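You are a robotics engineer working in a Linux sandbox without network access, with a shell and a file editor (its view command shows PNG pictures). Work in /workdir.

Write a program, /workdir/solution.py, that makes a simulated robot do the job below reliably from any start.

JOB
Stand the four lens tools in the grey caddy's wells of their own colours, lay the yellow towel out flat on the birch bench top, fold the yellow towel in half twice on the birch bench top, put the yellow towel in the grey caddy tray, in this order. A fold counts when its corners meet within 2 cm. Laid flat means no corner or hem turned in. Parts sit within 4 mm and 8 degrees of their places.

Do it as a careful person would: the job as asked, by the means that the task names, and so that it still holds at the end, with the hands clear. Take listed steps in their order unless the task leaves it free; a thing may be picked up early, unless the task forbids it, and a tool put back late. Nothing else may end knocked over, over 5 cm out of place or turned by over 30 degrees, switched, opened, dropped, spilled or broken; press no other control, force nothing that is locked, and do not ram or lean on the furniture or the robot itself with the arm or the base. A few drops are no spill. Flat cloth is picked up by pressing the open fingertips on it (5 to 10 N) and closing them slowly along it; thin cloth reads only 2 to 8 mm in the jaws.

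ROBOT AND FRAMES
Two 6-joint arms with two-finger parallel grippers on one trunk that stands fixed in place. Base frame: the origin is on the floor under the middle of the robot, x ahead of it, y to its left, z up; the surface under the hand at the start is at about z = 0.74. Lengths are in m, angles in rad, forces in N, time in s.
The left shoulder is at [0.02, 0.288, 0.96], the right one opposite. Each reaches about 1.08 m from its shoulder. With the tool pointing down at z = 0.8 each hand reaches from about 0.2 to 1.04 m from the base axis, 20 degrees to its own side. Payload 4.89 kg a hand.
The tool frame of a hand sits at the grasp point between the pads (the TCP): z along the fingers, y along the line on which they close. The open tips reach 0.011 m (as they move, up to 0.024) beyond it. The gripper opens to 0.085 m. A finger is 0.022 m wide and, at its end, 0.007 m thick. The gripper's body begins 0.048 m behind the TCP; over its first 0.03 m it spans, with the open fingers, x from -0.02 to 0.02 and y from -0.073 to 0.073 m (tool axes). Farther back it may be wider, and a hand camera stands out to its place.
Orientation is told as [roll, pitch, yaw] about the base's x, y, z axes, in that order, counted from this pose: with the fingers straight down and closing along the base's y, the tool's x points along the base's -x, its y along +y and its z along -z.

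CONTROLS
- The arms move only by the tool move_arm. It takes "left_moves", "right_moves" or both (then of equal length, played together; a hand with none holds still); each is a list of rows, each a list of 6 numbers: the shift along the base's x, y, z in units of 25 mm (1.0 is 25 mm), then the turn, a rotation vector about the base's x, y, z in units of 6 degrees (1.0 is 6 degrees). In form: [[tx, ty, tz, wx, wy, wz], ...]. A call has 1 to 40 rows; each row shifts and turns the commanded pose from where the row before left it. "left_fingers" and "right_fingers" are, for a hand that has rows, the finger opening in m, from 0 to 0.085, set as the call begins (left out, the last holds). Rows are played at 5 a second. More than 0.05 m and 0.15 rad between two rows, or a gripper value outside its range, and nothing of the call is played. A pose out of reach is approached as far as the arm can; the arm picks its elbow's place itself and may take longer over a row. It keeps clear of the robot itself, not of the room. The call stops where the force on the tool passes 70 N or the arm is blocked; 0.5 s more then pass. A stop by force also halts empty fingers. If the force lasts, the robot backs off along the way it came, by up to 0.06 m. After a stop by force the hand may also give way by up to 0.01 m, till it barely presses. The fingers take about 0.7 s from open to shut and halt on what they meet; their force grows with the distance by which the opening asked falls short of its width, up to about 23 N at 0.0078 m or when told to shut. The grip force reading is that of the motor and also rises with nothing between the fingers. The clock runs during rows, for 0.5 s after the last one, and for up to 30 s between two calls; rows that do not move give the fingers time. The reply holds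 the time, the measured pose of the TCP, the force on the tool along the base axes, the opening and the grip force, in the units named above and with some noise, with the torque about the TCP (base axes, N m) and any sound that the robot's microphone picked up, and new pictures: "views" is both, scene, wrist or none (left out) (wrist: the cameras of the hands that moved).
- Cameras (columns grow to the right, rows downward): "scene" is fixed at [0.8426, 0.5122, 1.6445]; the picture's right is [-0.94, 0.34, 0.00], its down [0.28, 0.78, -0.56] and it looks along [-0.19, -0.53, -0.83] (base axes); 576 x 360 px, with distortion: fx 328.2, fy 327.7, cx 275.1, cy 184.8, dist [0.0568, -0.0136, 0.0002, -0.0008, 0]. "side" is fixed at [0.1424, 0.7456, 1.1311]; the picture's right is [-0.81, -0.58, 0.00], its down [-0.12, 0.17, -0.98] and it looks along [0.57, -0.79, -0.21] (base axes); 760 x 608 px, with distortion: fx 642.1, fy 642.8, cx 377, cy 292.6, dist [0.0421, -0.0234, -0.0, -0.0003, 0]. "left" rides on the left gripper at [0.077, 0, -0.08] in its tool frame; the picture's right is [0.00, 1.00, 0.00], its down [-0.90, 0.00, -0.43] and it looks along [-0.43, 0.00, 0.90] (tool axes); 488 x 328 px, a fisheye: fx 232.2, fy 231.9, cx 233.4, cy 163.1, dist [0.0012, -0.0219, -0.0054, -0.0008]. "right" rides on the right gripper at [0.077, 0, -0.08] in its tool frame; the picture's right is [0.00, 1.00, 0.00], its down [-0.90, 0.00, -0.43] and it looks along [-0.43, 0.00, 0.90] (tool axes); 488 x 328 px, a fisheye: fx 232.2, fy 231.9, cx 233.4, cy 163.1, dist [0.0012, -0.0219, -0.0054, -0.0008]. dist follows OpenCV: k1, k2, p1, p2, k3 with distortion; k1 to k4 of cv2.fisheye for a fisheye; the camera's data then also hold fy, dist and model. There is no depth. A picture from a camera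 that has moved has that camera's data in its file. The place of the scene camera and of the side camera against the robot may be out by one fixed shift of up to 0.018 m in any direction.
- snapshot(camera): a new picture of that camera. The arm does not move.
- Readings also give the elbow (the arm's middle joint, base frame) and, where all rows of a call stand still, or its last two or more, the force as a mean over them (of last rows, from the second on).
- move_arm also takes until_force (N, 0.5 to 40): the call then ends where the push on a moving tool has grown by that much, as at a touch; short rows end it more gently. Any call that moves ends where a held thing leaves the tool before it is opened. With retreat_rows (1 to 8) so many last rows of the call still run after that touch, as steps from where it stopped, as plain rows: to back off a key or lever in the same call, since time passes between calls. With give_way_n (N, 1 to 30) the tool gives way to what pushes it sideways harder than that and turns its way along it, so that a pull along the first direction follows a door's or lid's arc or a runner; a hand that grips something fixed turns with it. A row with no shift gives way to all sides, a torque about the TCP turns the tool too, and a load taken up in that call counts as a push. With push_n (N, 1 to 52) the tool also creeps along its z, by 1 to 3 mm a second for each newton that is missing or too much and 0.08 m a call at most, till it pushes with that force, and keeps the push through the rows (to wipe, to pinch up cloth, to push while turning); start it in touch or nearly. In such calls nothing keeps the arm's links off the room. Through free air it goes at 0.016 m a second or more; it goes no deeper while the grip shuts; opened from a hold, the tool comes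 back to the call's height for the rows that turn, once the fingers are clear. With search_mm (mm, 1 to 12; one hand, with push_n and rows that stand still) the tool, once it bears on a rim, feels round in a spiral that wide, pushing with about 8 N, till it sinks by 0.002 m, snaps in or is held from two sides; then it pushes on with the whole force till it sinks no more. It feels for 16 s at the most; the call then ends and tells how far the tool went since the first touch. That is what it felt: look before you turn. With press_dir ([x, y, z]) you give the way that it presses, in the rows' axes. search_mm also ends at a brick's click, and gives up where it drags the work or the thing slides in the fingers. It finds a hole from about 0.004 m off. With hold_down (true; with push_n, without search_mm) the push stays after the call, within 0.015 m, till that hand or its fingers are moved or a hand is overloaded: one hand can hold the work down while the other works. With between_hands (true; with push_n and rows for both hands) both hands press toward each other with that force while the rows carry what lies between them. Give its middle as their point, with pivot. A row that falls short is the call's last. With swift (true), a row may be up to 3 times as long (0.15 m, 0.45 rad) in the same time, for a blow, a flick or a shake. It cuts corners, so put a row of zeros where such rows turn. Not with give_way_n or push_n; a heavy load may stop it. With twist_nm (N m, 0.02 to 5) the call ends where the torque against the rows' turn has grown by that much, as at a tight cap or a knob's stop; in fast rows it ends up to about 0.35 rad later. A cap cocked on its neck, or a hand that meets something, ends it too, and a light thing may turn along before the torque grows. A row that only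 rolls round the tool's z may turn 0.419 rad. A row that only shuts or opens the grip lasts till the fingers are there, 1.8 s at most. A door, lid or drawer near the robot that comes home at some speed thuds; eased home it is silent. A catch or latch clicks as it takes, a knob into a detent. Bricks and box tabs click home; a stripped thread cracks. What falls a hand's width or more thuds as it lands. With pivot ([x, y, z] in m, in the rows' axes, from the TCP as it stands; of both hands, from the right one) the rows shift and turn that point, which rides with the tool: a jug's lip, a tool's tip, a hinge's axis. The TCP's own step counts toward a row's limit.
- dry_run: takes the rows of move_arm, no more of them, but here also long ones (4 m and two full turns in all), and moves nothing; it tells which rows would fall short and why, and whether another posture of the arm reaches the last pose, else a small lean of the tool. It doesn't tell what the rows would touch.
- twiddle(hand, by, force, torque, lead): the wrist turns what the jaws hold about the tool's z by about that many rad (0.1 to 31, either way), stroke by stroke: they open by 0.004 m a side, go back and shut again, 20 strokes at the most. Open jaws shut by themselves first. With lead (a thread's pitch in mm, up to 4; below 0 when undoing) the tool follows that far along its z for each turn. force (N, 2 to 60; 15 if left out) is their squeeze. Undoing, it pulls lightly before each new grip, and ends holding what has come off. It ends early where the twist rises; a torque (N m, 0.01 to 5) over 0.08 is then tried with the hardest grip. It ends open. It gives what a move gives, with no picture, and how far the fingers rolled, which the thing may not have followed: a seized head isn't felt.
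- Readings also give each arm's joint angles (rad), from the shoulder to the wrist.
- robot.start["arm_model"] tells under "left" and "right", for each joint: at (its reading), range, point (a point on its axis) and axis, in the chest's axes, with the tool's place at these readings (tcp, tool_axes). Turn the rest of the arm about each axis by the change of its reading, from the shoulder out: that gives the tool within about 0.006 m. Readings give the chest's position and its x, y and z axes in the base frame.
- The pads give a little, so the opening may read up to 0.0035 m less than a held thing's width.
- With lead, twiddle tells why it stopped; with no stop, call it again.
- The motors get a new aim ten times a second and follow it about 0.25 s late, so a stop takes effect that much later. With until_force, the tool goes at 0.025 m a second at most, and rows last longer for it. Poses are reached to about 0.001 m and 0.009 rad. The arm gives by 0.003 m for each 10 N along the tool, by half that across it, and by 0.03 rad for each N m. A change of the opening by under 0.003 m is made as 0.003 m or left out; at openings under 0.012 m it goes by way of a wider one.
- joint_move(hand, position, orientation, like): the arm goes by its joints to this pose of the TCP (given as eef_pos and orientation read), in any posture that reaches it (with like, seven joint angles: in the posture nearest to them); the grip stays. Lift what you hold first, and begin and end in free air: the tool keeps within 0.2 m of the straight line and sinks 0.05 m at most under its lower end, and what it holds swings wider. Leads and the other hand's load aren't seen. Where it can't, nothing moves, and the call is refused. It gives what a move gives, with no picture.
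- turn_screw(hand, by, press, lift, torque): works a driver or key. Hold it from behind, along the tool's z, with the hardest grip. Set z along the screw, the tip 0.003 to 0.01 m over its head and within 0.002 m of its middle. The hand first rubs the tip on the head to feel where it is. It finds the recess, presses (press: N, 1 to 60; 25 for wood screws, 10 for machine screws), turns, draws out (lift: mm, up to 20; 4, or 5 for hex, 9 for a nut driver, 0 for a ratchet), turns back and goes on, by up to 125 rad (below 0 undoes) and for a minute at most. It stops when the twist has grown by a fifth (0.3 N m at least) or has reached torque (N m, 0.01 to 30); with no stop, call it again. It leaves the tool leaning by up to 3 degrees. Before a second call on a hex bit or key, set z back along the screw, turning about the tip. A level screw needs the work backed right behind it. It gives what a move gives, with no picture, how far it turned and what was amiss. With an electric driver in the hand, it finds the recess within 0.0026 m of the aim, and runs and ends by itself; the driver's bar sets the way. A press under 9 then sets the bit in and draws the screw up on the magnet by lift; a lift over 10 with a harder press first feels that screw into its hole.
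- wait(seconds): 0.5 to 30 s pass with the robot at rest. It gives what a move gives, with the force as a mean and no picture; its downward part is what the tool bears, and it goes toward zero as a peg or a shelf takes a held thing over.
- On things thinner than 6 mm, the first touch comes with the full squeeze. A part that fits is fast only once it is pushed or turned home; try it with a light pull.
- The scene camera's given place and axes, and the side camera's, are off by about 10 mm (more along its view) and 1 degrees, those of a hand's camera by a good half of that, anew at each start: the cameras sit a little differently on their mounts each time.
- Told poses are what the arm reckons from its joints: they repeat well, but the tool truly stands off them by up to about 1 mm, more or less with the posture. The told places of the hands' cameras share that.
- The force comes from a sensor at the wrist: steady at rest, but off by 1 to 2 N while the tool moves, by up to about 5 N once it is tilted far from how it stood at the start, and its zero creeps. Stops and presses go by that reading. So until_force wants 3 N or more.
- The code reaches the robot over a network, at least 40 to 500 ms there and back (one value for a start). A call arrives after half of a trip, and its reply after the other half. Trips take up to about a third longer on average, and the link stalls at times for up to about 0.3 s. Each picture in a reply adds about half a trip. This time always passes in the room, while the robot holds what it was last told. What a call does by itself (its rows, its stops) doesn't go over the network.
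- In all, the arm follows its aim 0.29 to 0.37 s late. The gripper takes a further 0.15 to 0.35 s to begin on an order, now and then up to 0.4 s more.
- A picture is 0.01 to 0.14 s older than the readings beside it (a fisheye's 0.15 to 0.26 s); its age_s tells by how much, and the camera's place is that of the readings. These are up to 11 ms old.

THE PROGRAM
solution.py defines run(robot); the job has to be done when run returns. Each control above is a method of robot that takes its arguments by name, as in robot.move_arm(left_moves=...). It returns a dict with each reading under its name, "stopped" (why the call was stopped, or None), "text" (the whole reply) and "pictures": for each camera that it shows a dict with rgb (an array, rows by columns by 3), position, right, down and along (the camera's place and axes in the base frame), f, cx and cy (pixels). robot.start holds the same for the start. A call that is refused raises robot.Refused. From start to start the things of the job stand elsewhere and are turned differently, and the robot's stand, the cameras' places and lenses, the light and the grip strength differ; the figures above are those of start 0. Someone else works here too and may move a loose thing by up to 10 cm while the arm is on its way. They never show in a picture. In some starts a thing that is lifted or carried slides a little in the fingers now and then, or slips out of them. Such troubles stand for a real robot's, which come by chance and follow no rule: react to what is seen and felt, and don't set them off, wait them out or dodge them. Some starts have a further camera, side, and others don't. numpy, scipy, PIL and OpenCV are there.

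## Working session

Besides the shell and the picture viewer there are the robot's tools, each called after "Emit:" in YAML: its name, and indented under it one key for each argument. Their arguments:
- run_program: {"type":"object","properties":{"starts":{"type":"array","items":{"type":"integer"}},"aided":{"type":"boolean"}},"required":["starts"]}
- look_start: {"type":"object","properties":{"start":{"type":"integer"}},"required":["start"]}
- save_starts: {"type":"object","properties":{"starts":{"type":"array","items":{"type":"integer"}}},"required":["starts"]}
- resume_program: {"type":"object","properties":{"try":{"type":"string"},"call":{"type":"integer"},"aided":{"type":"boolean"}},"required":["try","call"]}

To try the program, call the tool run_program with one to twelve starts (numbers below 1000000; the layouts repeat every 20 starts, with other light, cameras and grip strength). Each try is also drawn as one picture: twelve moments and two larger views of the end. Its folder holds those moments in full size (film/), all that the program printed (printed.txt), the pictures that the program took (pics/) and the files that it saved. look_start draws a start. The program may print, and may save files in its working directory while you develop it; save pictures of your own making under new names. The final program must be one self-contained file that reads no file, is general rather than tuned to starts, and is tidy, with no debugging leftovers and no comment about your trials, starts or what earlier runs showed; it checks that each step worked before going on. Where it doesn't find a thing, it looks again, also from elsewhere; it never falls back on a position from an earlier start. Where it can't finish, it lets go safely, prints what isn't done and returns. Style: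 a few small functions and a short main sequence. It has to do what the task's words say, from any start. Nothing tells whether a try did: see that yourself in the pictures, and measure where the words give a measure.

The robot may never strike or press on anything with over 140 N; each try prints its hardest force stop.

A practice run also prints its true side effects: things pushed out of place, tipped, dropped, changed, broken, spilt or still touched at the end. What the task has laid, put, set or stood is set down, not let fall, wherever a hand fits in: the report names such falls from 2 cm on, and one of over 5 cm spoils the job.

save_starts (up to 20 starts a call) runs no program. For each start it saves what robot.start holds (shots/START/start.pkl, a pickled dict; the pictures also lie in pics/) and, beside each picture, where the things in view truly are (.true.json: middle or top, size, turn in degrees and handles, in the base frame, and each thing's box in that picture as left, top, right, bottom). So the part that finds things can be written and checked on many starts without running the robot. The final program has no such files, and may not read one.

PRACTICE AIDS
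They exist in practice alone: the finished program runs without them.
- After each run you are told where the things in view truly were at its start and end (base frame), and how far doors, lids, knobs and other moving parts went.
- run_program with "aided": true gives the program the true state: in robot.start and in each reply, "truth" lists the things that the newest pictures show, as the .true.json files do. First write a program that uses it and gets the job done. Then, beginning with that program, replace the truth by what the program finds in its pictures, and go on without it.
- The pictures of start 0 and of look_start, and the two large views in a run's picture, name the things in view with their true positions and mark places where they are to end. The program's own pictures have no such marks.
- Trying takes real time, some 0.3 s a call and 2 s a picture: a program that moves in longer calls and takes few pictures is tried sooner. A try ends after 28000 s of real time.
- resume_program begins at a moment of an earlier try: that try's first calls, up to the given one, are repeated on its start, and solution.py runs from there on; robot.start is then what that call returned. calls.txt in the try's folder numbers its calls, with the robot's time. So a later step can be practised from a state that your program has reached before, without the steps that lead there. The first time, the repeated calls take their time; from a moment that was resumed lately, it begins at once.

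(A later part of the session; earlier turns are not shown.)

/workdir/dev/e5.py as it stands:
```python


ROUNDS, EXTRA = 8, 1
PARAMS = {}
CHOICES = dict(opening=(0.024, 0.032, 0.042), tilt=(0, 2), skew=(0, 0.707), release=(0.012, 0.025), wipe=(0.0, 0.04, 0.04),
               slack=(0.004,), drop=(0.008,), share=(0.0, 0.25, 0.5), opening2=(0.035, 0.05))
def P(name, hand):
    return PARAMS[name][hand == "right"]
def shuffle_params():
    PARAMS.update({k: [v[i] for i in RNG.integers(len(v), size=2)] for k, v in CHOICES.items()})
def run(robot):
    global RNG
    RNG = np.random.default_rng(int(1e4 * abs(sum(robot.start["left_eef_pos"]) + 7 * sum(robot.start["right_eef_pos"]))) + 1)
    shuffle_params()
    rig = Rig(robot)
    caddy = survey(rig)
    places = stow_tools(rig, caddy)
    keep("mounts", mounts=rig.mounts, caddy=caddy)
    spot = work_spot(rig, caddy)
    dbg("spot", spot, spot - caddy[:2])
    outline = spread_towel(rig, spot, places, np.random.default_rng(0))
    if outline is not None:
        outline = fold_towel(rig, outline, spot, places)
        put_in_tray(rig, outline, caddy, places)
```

View /tmp/a.png

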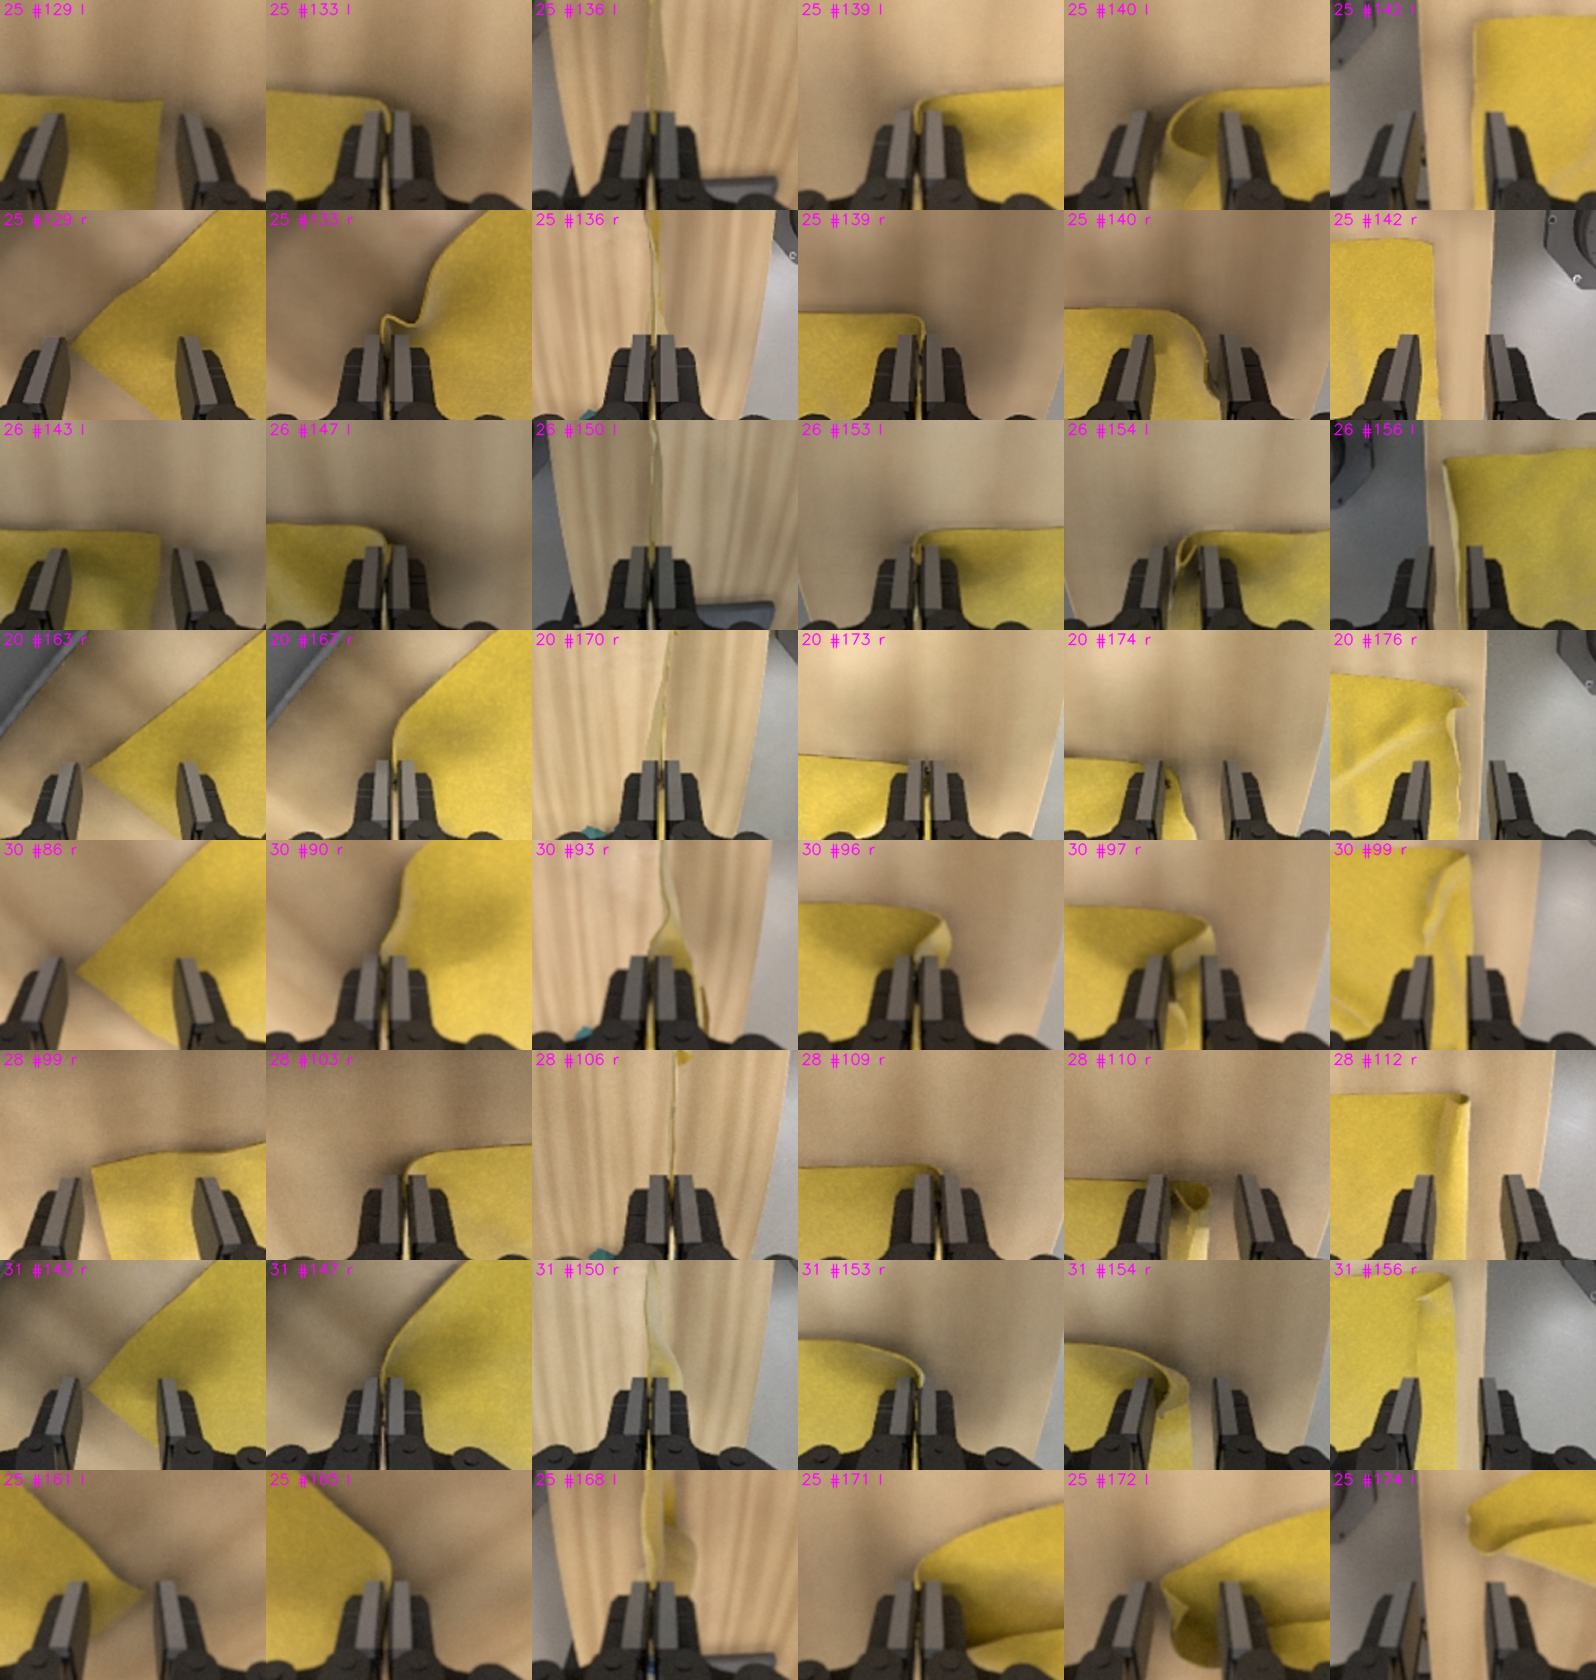

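```bash
cd /workdir/dev; ls; wc -l p1_core.py p2_rig.py p3_tools.py p4_cloth.py e5.py dbg.py; cat mk.sh; cat p1_core.py p2_rig.py
```

```text
base.py
c1.py
c2.py
c3.py
c4.py
c5.py
dbg.py
e1.py
e2.py
e3.py
e4.py
e5.py
inhand.py
mk.sh
mock.py
old
p1_core.py
p2_rig.py
p3_tools.py
p4_cloth.py
pstat.py
rounds.py
show.py
t1.py
x1.py
x2.py
xb.py
zoom.py
  173 p1_core.py
   82 p2_rig.py
  221 p3_tools.py
  328 p4_cloth.py
   24 e5.py
   42 dbg.py
  870 total
#!/bin/bash
cd /workdir/dev; cat p1_core.py p2_rig.py p3_tools.py p4_cloth.py "$@" dbg.py > ../solution.py; python3 -m pyflakes ../solution.py 2>/dev/null || python3 -m py_compile ../solution.py
"""Stow four lens tools in the caddy, spread the towel, fold it twice and lay it in the tray."""
import collections
import functools
import itertools

import cv2
import numpy as np
from scipy.optimize import least_squares
from scipy.spatial.transform import Rotation

TABLE = 0.74
DOWN = np.diag([-1.0, 1.0, -1.0])
SIDE = {"left": 1, "right": -1}
BOTH = ("left", "right")
TRAVEL = 0.16  # height of the TCP at which the fingers pass over everything on the bench

# Profiles are (height, radius) in mm, the first `coloured` points of them in the tool's colour.
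Tool = collections.namedtuple("Tool", "name profile coloured grip_height grip_width well_offset well_radius")
TOOLS = {
    "orange": Tool("orange brush", [(0, 10), (48, 10), (53, 6), (60, 5.5), (75, 7.5), (82, 6.5)],
                   3, 0.055, 0.020, -0.088, 14.5),
    "green": Tool("green swab tube", [(0, 13), (65, 13), (66, 13.5), (80, 13.5)], 2, 0.062, 0.027, -0.0362, 17.5),
    "blue": Tool("blue spray bottle", [(0, 16), (62, 16), (72, 9), (82, 9), (83, 6), (95, 6)],
                 3, 0.060, 0.032, 0.084, 20.5),
    "red": Tool("red blower", [(0, 20), (20, 20), (40, 23), (55, 20.5), (66, 15), (75, 7), (77, 5), (112, 2)],
                6, 0.067, 0.046, 0.024, 25),
}
WELL_FLOOR, WELL_RIM = 0.003, 0.0265
TRAY_OFFSET = 0.142  # from the row of wells to the middle of the tray
TOWEL = 0.312


class GiveUp(Exception):
    """A step cannot be finished."""


def unit(v):
    return np.asarray(v, float) / max(np.linalg.norm(v), 1e-9)


def turn(axis, degrees):
    return Rotation.from_rotvec(unit(axis) * np.radians(degrees)).as_matrix()


def direction(degrees):
    return np.array([np.cos(np.radians(degrees)), np.sin(np.radians(degrees))])


def wrap(degrees, middle=0):
    return (degrees - middle + 180) % 360 - 180 + middle


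def heading(v):
    return np.degrees(np.arctan2(v[1], v[0]))


def above(xy, height):
    return np.array([xy[0], xy[1], TABLE + height])


def upright(yaw=0.0):
    return turn([0, 0, 1], yaw) @ DOWN


# ---------------------------------------------------------------- cameras

def balanced(rgb):
    """The picture's colours, scaled so that the birch top has its usual tint and a green of 1."""
    rgb = cv2.GaussianBlur(rgb.astype(np.float32), (0, 0), 0.6) + 4
    warm, yellow = np.log(rgb[..., 0] / rgb[..., 1]), np.log(rgb[..., 1] / rgb[..., 2])
    wood = (abs(warm - 0.19) < 0.14) & (abs(yellow - 0.38) < 0.18) & (rgb[..., 1] > 50)
    if wood.sum() < 500:
        return rgb / 160
    tint = np.exp([np.median(warm[wood]) - 0.19, 0, 0.38 - np.median(yellow[wood])])
    return rgb / (tint * np.median(rgb[..., 1][wood])).astype(np.float32)


def colour_mask(rgb, colour):
    r, g, b = rgb[..., 0], rgb[..., 1], rgb[..., 2]
    tests = {
        "red": lambda: (r > 1.7 * g) & (g - b < 0.25 * (r - b)) & (r - g > 0.1),
        "orange": lambda: (r > 1.5 * g) & (g - b > 0.27 * (r - b)) & (r > 2.7 * b) & (r - g > 0.15),
        "green": lambda: (g > 1.2 * r) & (g > 1.2 * b) & (g - r > 0.05),
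        "blue": lambda: (b > 1.5 * r) & (b > 1.2 * g) & (b - r > 0.1),
        "yellow": lambda: (g > 1.9 * b) & (r > g) & (r < 1.4 * g) & (g > 0.15),
        "teal": lambda: (g > 1.5 * r) & (b < 1.2 * g) & (g < 1.2 * b) & (g - r > 0.06),
        "wood": lambda: (r > 1.08 * g) & (r < 1.4 * g) & (g > 1.25 * b) & (g < 1.9 * b) & (g > 0.3),
    }
    return tests[colour]().astype(np.uint8)


def sample(image, pixels):
    flat = np.asarray(pixels, np.float32).reshape(-1, pixels.shape[-2], 2)
    values = cv2.remap(image, flat, None, cv2.INTER_LINEAR)
    return values.reshape(pixels.shape[:-1] + image.shape[2:])


class View:
    """A hand camera's picture, its told place corrected by the mount's error."""

    def __init__(self, picture, mount):
        self.picture = picture
        told = np.array([picture[k] for k in ("right", "down", "along")], float)
        self.axes = Rotation.from_rotvec(mount[:3]).as_matrix() @ told
        self.place = np.array(picture["position"], float) + told.T @ mount[3:]
        self.lens = np.array([[picture["f"], 0, picture["cx"]], [0, picture["fy"], picture["cy"]], [0, 0, 1]])
        self.dist = np.array(picture["dist"], float)

    def rgb(self):
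        return balanced(self.picture["rgb"])

    def mask(self, colour):
        return cv2.GaussianBlur(colour_mask(self.rgb, colour).astype(np.float32), (0, 0), 0.6)

    def project(self, points):
        local = (np.asarray(points, float) - self.place) @ self.axes.T
        radial = np.maximum(np.hypot(local[..., 0], local[..., 1]), 1e-9)
        angle = np.arctan2(radial, local[..., 2])
        bent = np.where(angle < 1.2, angle * np.polyval([*self.dist[::-1], 1], angle ** 2), 9)
        return local[..., :2] * (bent / radial)[..., None] * self.lens.diagonal()[:2] + self.lens[:2, 2]

    def rays(self, pixels):
        flat = cv2.fisheye.undistortPoints(np.asarray(pixels, float).reshape(-1, 1, 2), self.lens, self.dist)[:, 0]
        return np.c_[flat, np.ones(len(flat))] @ self.axes

    def hit(self, pixels, height):
        rays = self.rays(pixels)
        return self.place[:2] + rays[:, :2] * ((TABLE + height - self.place[2]) / rays[:, 2:])

    def blobs(self, colour, height):
        """Where patches of a colour would lie if they were at this height."""
        _, _, stats, centres = cv2.connectedComponentsWithStats(colour_mask(self.rgb, colour))
        centres = centres[1:][stats[1:, 4] >= 20]
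        return [xy for xy in (self.hit(centres, height) if len(centres) else [])
                if np.linalg.norm(xy - self.place[:2]) < 1.6 * (self.place[2] - TABLE)]


def silhouette(view, profile, xy):
    """Points on the outline of an upright round thing, and the outward direction at each in the picture."""
    profile = np.array(profile) / 1000
    heights = np.linspace(profile[0, 0], profile[-1, 0], 30)
    radii = np.interp(heights, *profile.T)
    angles = np.linspace(0, 2 * np.pi, 96, endpoint=False)
    outward = np.tile(np.c_[np.cos(angles), np.sin(angles), 0 * angles], (len(heights), 1))
    points = above(xy, 0) + outward * np.repeat(radii, 96)[:, None] + np.outer(np.repeat(heights, 96), [0, 0, 1])
    rays = points - view.place
    passing = view.place[:2] + rays[:, None, :2] * ((TABLE + heights - view.place[2]) / rays[:, 2:])[..., None]
    free = np.flatnonzero((np.linalg.norm(passing - xy, axis=2) - radii).min(axis=1) > -0.00003)
    free = free[np.unique(np.round(view.project(points[free]) / 2), axis=0, return_index=True)[1]]
    normals = view.project(points[free] + 0.001 * outward[free]) - view.project(points[free])
    return points[free], normals / (np.linalg.norm(normals, axis=1, keepdims=True) + 1e-9)


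def slide(view, image, points, normals, span, step, merit):
    """The shift over the bench at which the image differs most between an outline's inside and outside."""
    steps = np.arange(-span, span + step / 2, step)
    shifts = np.array([(x, y, 0) for x in steps for y in steps])
    pixels = view.project(points + shifts[:, None])
    scores = merit(sample(image, pixels - normals) - sample(image, pixels + normals)).mean(axis=1)
    return shifts[scores.argmax(), :2], float(scores.max())


def locate(view, colour, profile, xy, span, coloured=None):
    """A round thing's place near xy, and the share of its coloured outline that shows."""
    points, normals = silhouette(view, coloured or profile, xy)
    shift, share = slide(view, view.mask(colour), points, 2 * normals, span, 0.0012, lambda d: d)
    image = np.sqrt(view.rgb)
    image -= 0.7 * image.mean(axis=2, keepdims=True)
    for span, step in ((0.003, 0.0005), (0.0006, 0.00015)):
        shift += slide(view, image, *silhouette(view, profile, xy + shift), span, step,
                       lambda d: np.linalg.norm(d, axis=-1) ** 0.5)[0]
    return xy + shift, share


# ---------------------------------------------------------------- arms

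def in_reach(hand, position, rotation, limit=0.805):
    """Whether the arm's wrist joint stays within the length of upper arm and forearm."""
    wrist = position - 0.242 * rotation[:, 2] - [0.06, 0.42 * SIDE[hand], 0.96]
    azimuth = np.arctan2(wrist[1], wrist[0]) + SIDE[hand] * np.arcsin(0.134 / max(np.hypot(*wrist[:2]), 0.135))
    normal = np.array([-np.sin(azimuth), np.cos(azimuth), 0])
    return np.linalg.norm(wrist - 0.1 * unit(np.cross(rotation[:, 2], normal)) + SIDE[hand] * 0.134 * normal) < limit


def leaned(hand, position, rotation, outward=None):
    """The pose, with the fingers pointed away from the shoulder as far as reaching it needs."""
    outward = position[:2] - [0.06, 0.42 * SIDE[hand]] if outward is None else outward
    for tilt in range(0, 75, 3):
        tilted = turn([outward[1], -outward[0], 0], tilt) @ rotation
        if in_reach(hand, position, tilted):
            break
    return position, tilted


class Rig:
    """The robot, moved by poses in the base frame, and what it last reported."""

    def __init__(self, robot):
        self.robot, self.state = robot, robot.start
        self.mounts = {hand: np.zeros(6) for hand in SIDE}

    def pose(self, hand):
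        rotation = Rotation.from_euler("xyz", self.state[f"{hand}_orientation"]).as_matrix() @ DOWN
        return np.array(self.state[f"{hand}_eef_pos"], float), rotation

    def width(self, hand):
        return self.state[f"{hand}_gripper_width"]

    def force(self, hand):
        return np.array(self.state[f"{hand}_ft_force"], float)

    def rows(self, paths, step, spin):
        now, rows = {hand: self.pose(hand) for hand in paths}, {hand: [] for hand in paths}
        for goals in zip(*paths.values()):
            goals = dict(zip(paths, goals))
            shifts = {h: goals[h][0] - now[h][0] for h in paths}
            turns = {h: Rotation.from_matrix(goals[h][1] @ now[h][1].T).as_rotvec(degrees=True) for h in paths}
            count = int(max(max(np.linalg.norm(shifts[h]) / step, np.linalg.norm(turns[h]) / spin) for h in paths)) + 1
            for hand in paths:
                rows[hand] += [np.r_[shifts[hand] / 0.025, turns[hand] / 6] / count] * count
            now = goals
        return {hand: np.array(rows[hand]).tolist() for hand in paths}

    def play(self, rows, fingers=None, **options):
        if fingers is not None:
            options.update({f"{h}_fingers": float(fingers[h] if isinstance(fingers, dict) else fingers) for h in rows})
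        self.state = self.robot.move_arm(**{f"{hand}_moves": rows[hand] for hand in rows}, **options)

    def move(self, paths, step=0.045, spin=8.2, rest=0, views="none", **options):
        """Lead each hand through its list of poses; tell whether all got to the last one."""
        rows = {hand: r + [[0] * 6] * rest for hand, r in self.rows(paths, step, spin).items()}
        count = len(next(iter(rows.values())))
        for first in range(0, count, 40):
            self.play({hand: r[first:first + 40] for hand, r in rows.items()},
                      views=views if first + 40 >= count else "none", **options)
            if self.state["stopped"]:
                return False
        return all(np.linalg.norm(self.pose(hand)[0] - path[-1][0]) < 0.008 for hand, path in paths.items())

    def shift(self, hands, offset, **options):
        return self.move({hand: [(self.pose(hand)[0] + offset, self.pose(hand)[1])] for hand in hands}, **options)

    def grip(self, hands, opening, rows=1, **options):
        self.play({hand: [[0] * 6] * rows for hand in hands}, fingers=opening, **options)

    def view(self, hand):
        pictures = self.state.get("pictures") or {}
        if hand not in pictures:
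            pictures = self.robot.snapshot(camera=hand)["pictures"]
        return View(pictures[hand], self.mounts[hand])

    def look(self, hand, *path, **options):
        self.move({hand: list(path)}, rest=2, views="wrist", **options)
        return self.view(hand)
```

```bash
cd /workdir/dev; cat p3_tools.py
```

```text
# ---------------------------------------------------------------- caddy

def well_place(caddy, colour):
    """The caddy is (x, y, angle): the middle of its row of wells and the direction toward its tray."""
    return caddy[:2] + TOOLS[colour].well_offset * np.array([-np.sin(caddy[2]), np.cos(caddy[2])])


def see_well(view, colour, xy, span):
    radius = TOOLS[colour].well_radius
    return locate(view, colour, [(1000 * WELL_FLOOR, radius), (1000 * WELL_RIM, radius)], xy, span)


def match_caddy(view):
    """The caddy's pose from at least three coloured patches spaced like its wells."""
    blobs = {colour: view.blobs(colour, 0.018) for colour in TOOLS}
    best, best_score = None, 2.0
    for a, b in itertools.combinations(TOOLS, 2):
        apart = TOOLS[b].well_offset - TOOLS[a].well_offset
        for p, q in itertools.product(blobs[a], blobs[b]):
            if abs(np.linalg.norm(q - p) / abs(apart) - 1) < 0.15:
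                along = unit((q - p) / apart)
                caddy = np.r_[p - TOOLS[a].well_offset * along, np.arctan2(-along[0], along[1])]
                misses = [min([np.linalg.norm(xy - well_place(caddy, c)) for xy in blobs[c]] + [1]) for c in TOOLS]
                score = sum(max(0, 1 - miss / 0.015) for miss in misses)
                if score > best_score:
                    best, best_score = caddy, score
    return best


def find_caddy(rig):
    for xy in ((0.68, -0.25), (0.78, -0.3), (0.6, -0.1), (0.6, -0.45), (0.75, -0.05), (0.5, -0.25)):
        caddy = match_caddy(rig.look("right", leaned("right", above(xy, 0.24), upright())))
        if caddy is not None:
            return caddy
    raise GiveUp("the caddy was not found")


def calibrate(rig, hand, caddy, stations):
    """Fit the hand camera's mount to views of the wells; the right hand also fits the caddy's pose."""
    pictures = [rig.look(hand, leaned(hand, above(caddy[:2] + offset, height), upright(yaw))).picture
                for offset, height, yaw in stations]

    def misfit(x):
        views = [View(picture, x[:6]) for picture in pictures]
        errors = [views[i].project(above(well_place(x[6:], colour), 0.016)) - pixel for i, colour, pixel in seen]
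        return np.r_[np.ravel(errors), 20 * x[:3], 30 * x[3:6], (1 if hand == "right" else 1000) * (x[6:] - caddy)]

    fit = np.r_[rig.mounts[hand], caddy]
    for span in (0.028, 0.004):
        seen = []
        for (i, picture), colour in itertools.product(enumerate(pictures), TOOLS):
            view = View(picture, fit[:6])
            xy, share = see_well(view, colour, well_place(fit[6:], colour), span)
            if share > 0.7:
                seen.append((i, colour, view.project(above(xy, 0.016))))
        fit = least_squares(misfit, fit, loss="soft_l1" if span > 0.01 else "cauchy", f_scale=0.5, x_scale=0.01).x
    dbg("calibrated", hand, len(seen), fit, np.median(abs(misfit(fit)[:-9])), abs(misfit(fit)[:-9]).max())  #D
    rig.mounts[hand] = fit[:6]
    return fit[6:]


def survey(rig):
    caddy = find_caddy(rig)
    caddy = calibrate(rig, "right", caddy, [((0.06, 0), 0.14, 0), ((0, 0.02), 0.16, -70), ((0.05, 0), 0.25, 0),
                                            ((0, -0.02), 0.16, 80)])
    rig.move({"right": [(above(caddy[:2] + [-0.1, -0.2], 0.25), upright())]})
    calibrate(rig, "left", caddy, [((0.06, 0.14), 0.22, 0), ((0.02, 0.1), 0.15, -45), ((0.02, 0.08), 0.16, -100)])
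    park(rig, "left")
    return caddy


def park(rig, hand):
    here, rotation = rig.pose(hand)
    path = [leaned(hand, above(here, TRAVEL), rotation)] if here[2] < TABLE + TRAVEL - 0.01 else []
    rig.move({hand: path + [(above([0.5, 0.48 * SIDE[hand]], 0.27), upright())]})


# ---------------------------------------------------------------- lens tools

@functools.cache
def hand_points(opening):
    """Points on the fingers, the gripper's body and the camera, in the tool frame."""
    half = opening / 2
    boxes = [((-0.011, 0.011), (half, half + 0.009), (0.0, 0.024)), ((-0.011, 0.011), (half, half + 0.015), (-0.02, 0.0)),
             ((-0.018, 0.018), (half, half + 0.032), (-0.05, -0.02)), ((-0.02, 0.02), (0, 0.068), (-0.078, -0.048)),
             ((-0.055, 0.1), (0, 0.02), (-0.1, -0.072)), ((-0.04, 0.04), (0, 0.045), (-0.12, -0.078))]
    points = np.vstack([list(itertools.product(*[np.linspace(a, b, int((b - a) / 0.008) + 2) for a, b in box]))
                        for box in boxes])
    return np.vstack([points, points * [1, -1, 1]])


def clearance(points, places):
    """The least distance from any of the points to the tools standing at these places."""
    least = 0.1
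    for colour, xy in places.items():
        profile = np.array(TOOLS[colour].profile) / 1000 + [WELL_FLOOR, 0]
        heights = points[:, 2] - TABLE
        aside = np.linalg.norm(points[:, :2] - xy, axis=1) - np.interp(heights, *profile.T)
        least = min(least, np.hypot(np.maximum(aside, 0), np.maximum(heights - profile[-1, 0], 0)).min())
    return least


def free_yaw(hand, position, opening, others, liked):
    """The turn of the hand, near the one liked, that keeps it clear of the other tools on its way down."""
    points = hand_points(opening)
    return max(range(-105, 121, 15), key=lambda yaw: min(
        clearance(points @ upright(yaw).T + position, others), 0.012) - 0.00002 * abs(yaw - liked))


def see_tool(view, colour, xy, span):
    tool = TOOLS[colour]
    return locate(view, colour, tool.profile, xy, span, tool.profile[:tool.coloured])


def spot_tool(view, colour, caddy):
    """The best sighting of a tool anywhere but at its well: (place, share of its outline seen)."""
    well = view.hit(view.project(above(well_place(caddy, colour), 0.016)), 0.035)[0]
    sightings = [see_tool(view, colour, xy, 0.022) for xy in view.blobs(colour, 0.035) if np.linalg.norm(xy - well) > 0.02]
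    sightings = [s for s in sightings if np.linalg.norm(s[0] - well_place(caddy, colour)) > 0.025]
    return max(sightings, key=lambda s: s[1], default=(None, 0))


def find_tools(rig, caddy, colours):
    best = {colour: (None, 0.25) for colour in colours}
    for i, offset in enumerate(((-0.1, -0.08), (-0.1, 0.12), (-0.1, 0.3), (0.08, 0.2), (0.08, -0.05), (-0.05, -0.2))):
        view = rig.look("right", leaned("right", above(caddy[:2] + offset, 0.2), upright()))
        for colour in colours:
            best[colour] = max(best[colour], spot_tool(view, colour, caddy), key=lambda s: s[1])
        if i > 0 and all(xy is not None for xy, _ in best.values()):
            break
    dbg("tools", best)  #D
    return {colour: xy for colour, (xy, _) in best.items() if xy is not None}


def pick_tool(rig, colour, places, caddy):
    """Take the tool from above; tell whether it is in the hand."""
    tool, others = TOOLS[colour], {c: xy for c, xy in places.items() if c != colour}
    opening = tool.grip_width + 0.016
    yaw = free_yaw("right", above(places[colour], tool.grip_height), opening, others, 0)
    view = rig.look("right", (above(places[colour], TRAVEL - 0.015), upright(yaw)), fingers=opening)
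    xy, share = see_tool(view, colour, places[colour], 0.012)
    dbg("pick", colour, yaw, xy, xy - places[colour], share)  #D
    if share < 0.2:
        return False
    places[colour] = xy
    view = rig.look("right", (above(xy, tool.grip_height + 0.03), upright(yaw)), step=0.02)
    dbg("   low", *see_tool(view, colour, xy, 0.006))  #D
    if not rig.move({"right": [(above(xy, tool.grip_height), upright(yaw))]}, step=0.005, until_force=6, views="wrist"):
        rig.shift(["right"], [0, 0, 0.09])
        return False
    rig.grip(["right"], 0.0, views="wrist")
    if abs(rig.width("right") - tool.grip_width) > 0.008:
        rig.grip(["right"], opening)
        rig.shift(["right"], [0, 0, 0.09])
        return False
    return True


def carry_height(colour, start, goal, others):
    """The least height of the tool's foot at which tool and hand pass the other tools."""
    tool = TOOLS[colour]
    ring = [(r / 1000 * np.cos(a), r / 1000 * np.sin(a), tool.grip_height - z / 1000)
            for z, r in tool.profile for a in np.arange(0, 6.28, 0.4)]
    points = np.vstack([hand_points(tool.grip_width), ring])
    for height in np.arange(0.05, 0.14, 0.012):
        if all(clearance(points @ upright(yaw).T + above(xy, height + tool.grip_height), others) > 0.006
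               for *xy, yaw in np.linspace(start, goal, 25)):
            break
    return height


def lower_into(rig, colour, well, yaw):
    """Lower the held tool into its well, feeling round for the opening where its foot meets the rim."""
    seated = TOOLS[colour].grip_height + WELL_FLOOR
    start = seated + WELL_RIM + 0.012
    offsets = sorted(itertools.product(range(-2, 3), range(-1, 2)), key=lambda o: (o[0] + 0.1) ** 2 + 3 * o[1] ** 2)
    for offset in offsets:
        xy = well - (upright(yaw) @ [*offset, 0])[:2] * 0.002
        rig.move({"right": [(above(xy, start), upright(yaw))]}, step=0.02)
        rig.move({"right": [(above(xy, seated - 0.005), upright(yaw))]}, step=0.004, until_force=4, views="wrist")
        height = rig.pose("right")[0][2] - TABLE
        dbg("   peck", offset, height - seated, rig.state["right_moment"])  #D
        if rig.width("right") < 0.01 or height < seated + 0.016:
            return rig.width("right") > 0.01
        start = height + 0.004
        rig.shift(["right"], [0, 0, 0.004])
    return False


def place_tool(rig, colour, places, caddy):
    tool, others = TOOLS[colour], {c: xy for c, xy in places.items() if c != colour}
    here, rotation = rig.pose("right")
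    well, held_yaw = well_place(caddy, colour), heading(-rotation[:, 0])
    opening = tool.grip_width + 0.012
    yaw = free_yaw("right", above(well, tool.grip_height + WELL_FLOOR), opening, others, held_yaw)
    beyond = well + 0.035 * direction(yaw)
    height = tool.grip_height + carry_height(colour, [*here[:2], held_yaw], [*beyond, yaw], others)
    dbg("place", colour, yaw, height - tool.grip_height)  #D
    rig.look("right", (above(here, height), rotation))  #D
    view = rig.look("right", (above(here, height), rotation), (above(beyond, height), upright(yaw)), step=0.03)
    xy, share = see_well(view, colour, well, 0.012)
    dbg("   well", xy - well, share)  #D
    rig.move({"right": [(above(well, height), upright(yaw))]})
    lower_into(rig, colour, well, yaw)
    rig.grip(["right"], opening)
    view = rig.look("right", (above(well, TRAVEL - 0.015), upright(yaw)))
    places[colour] = well
    return True


def stow_tools(rig, caddy):
    places = find_tools(rig, caddy, list(TOOLS))
    for colour in TOOLS:
        for _ in range(3):
            if colour in places and pick_tool(rig, colour, places, caddy) and place_tool(rig, colour, places, caddy):
                break
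            places.update(find_tools(rig, caddy, [colour]))
    park(rig, "right")
    return places
```

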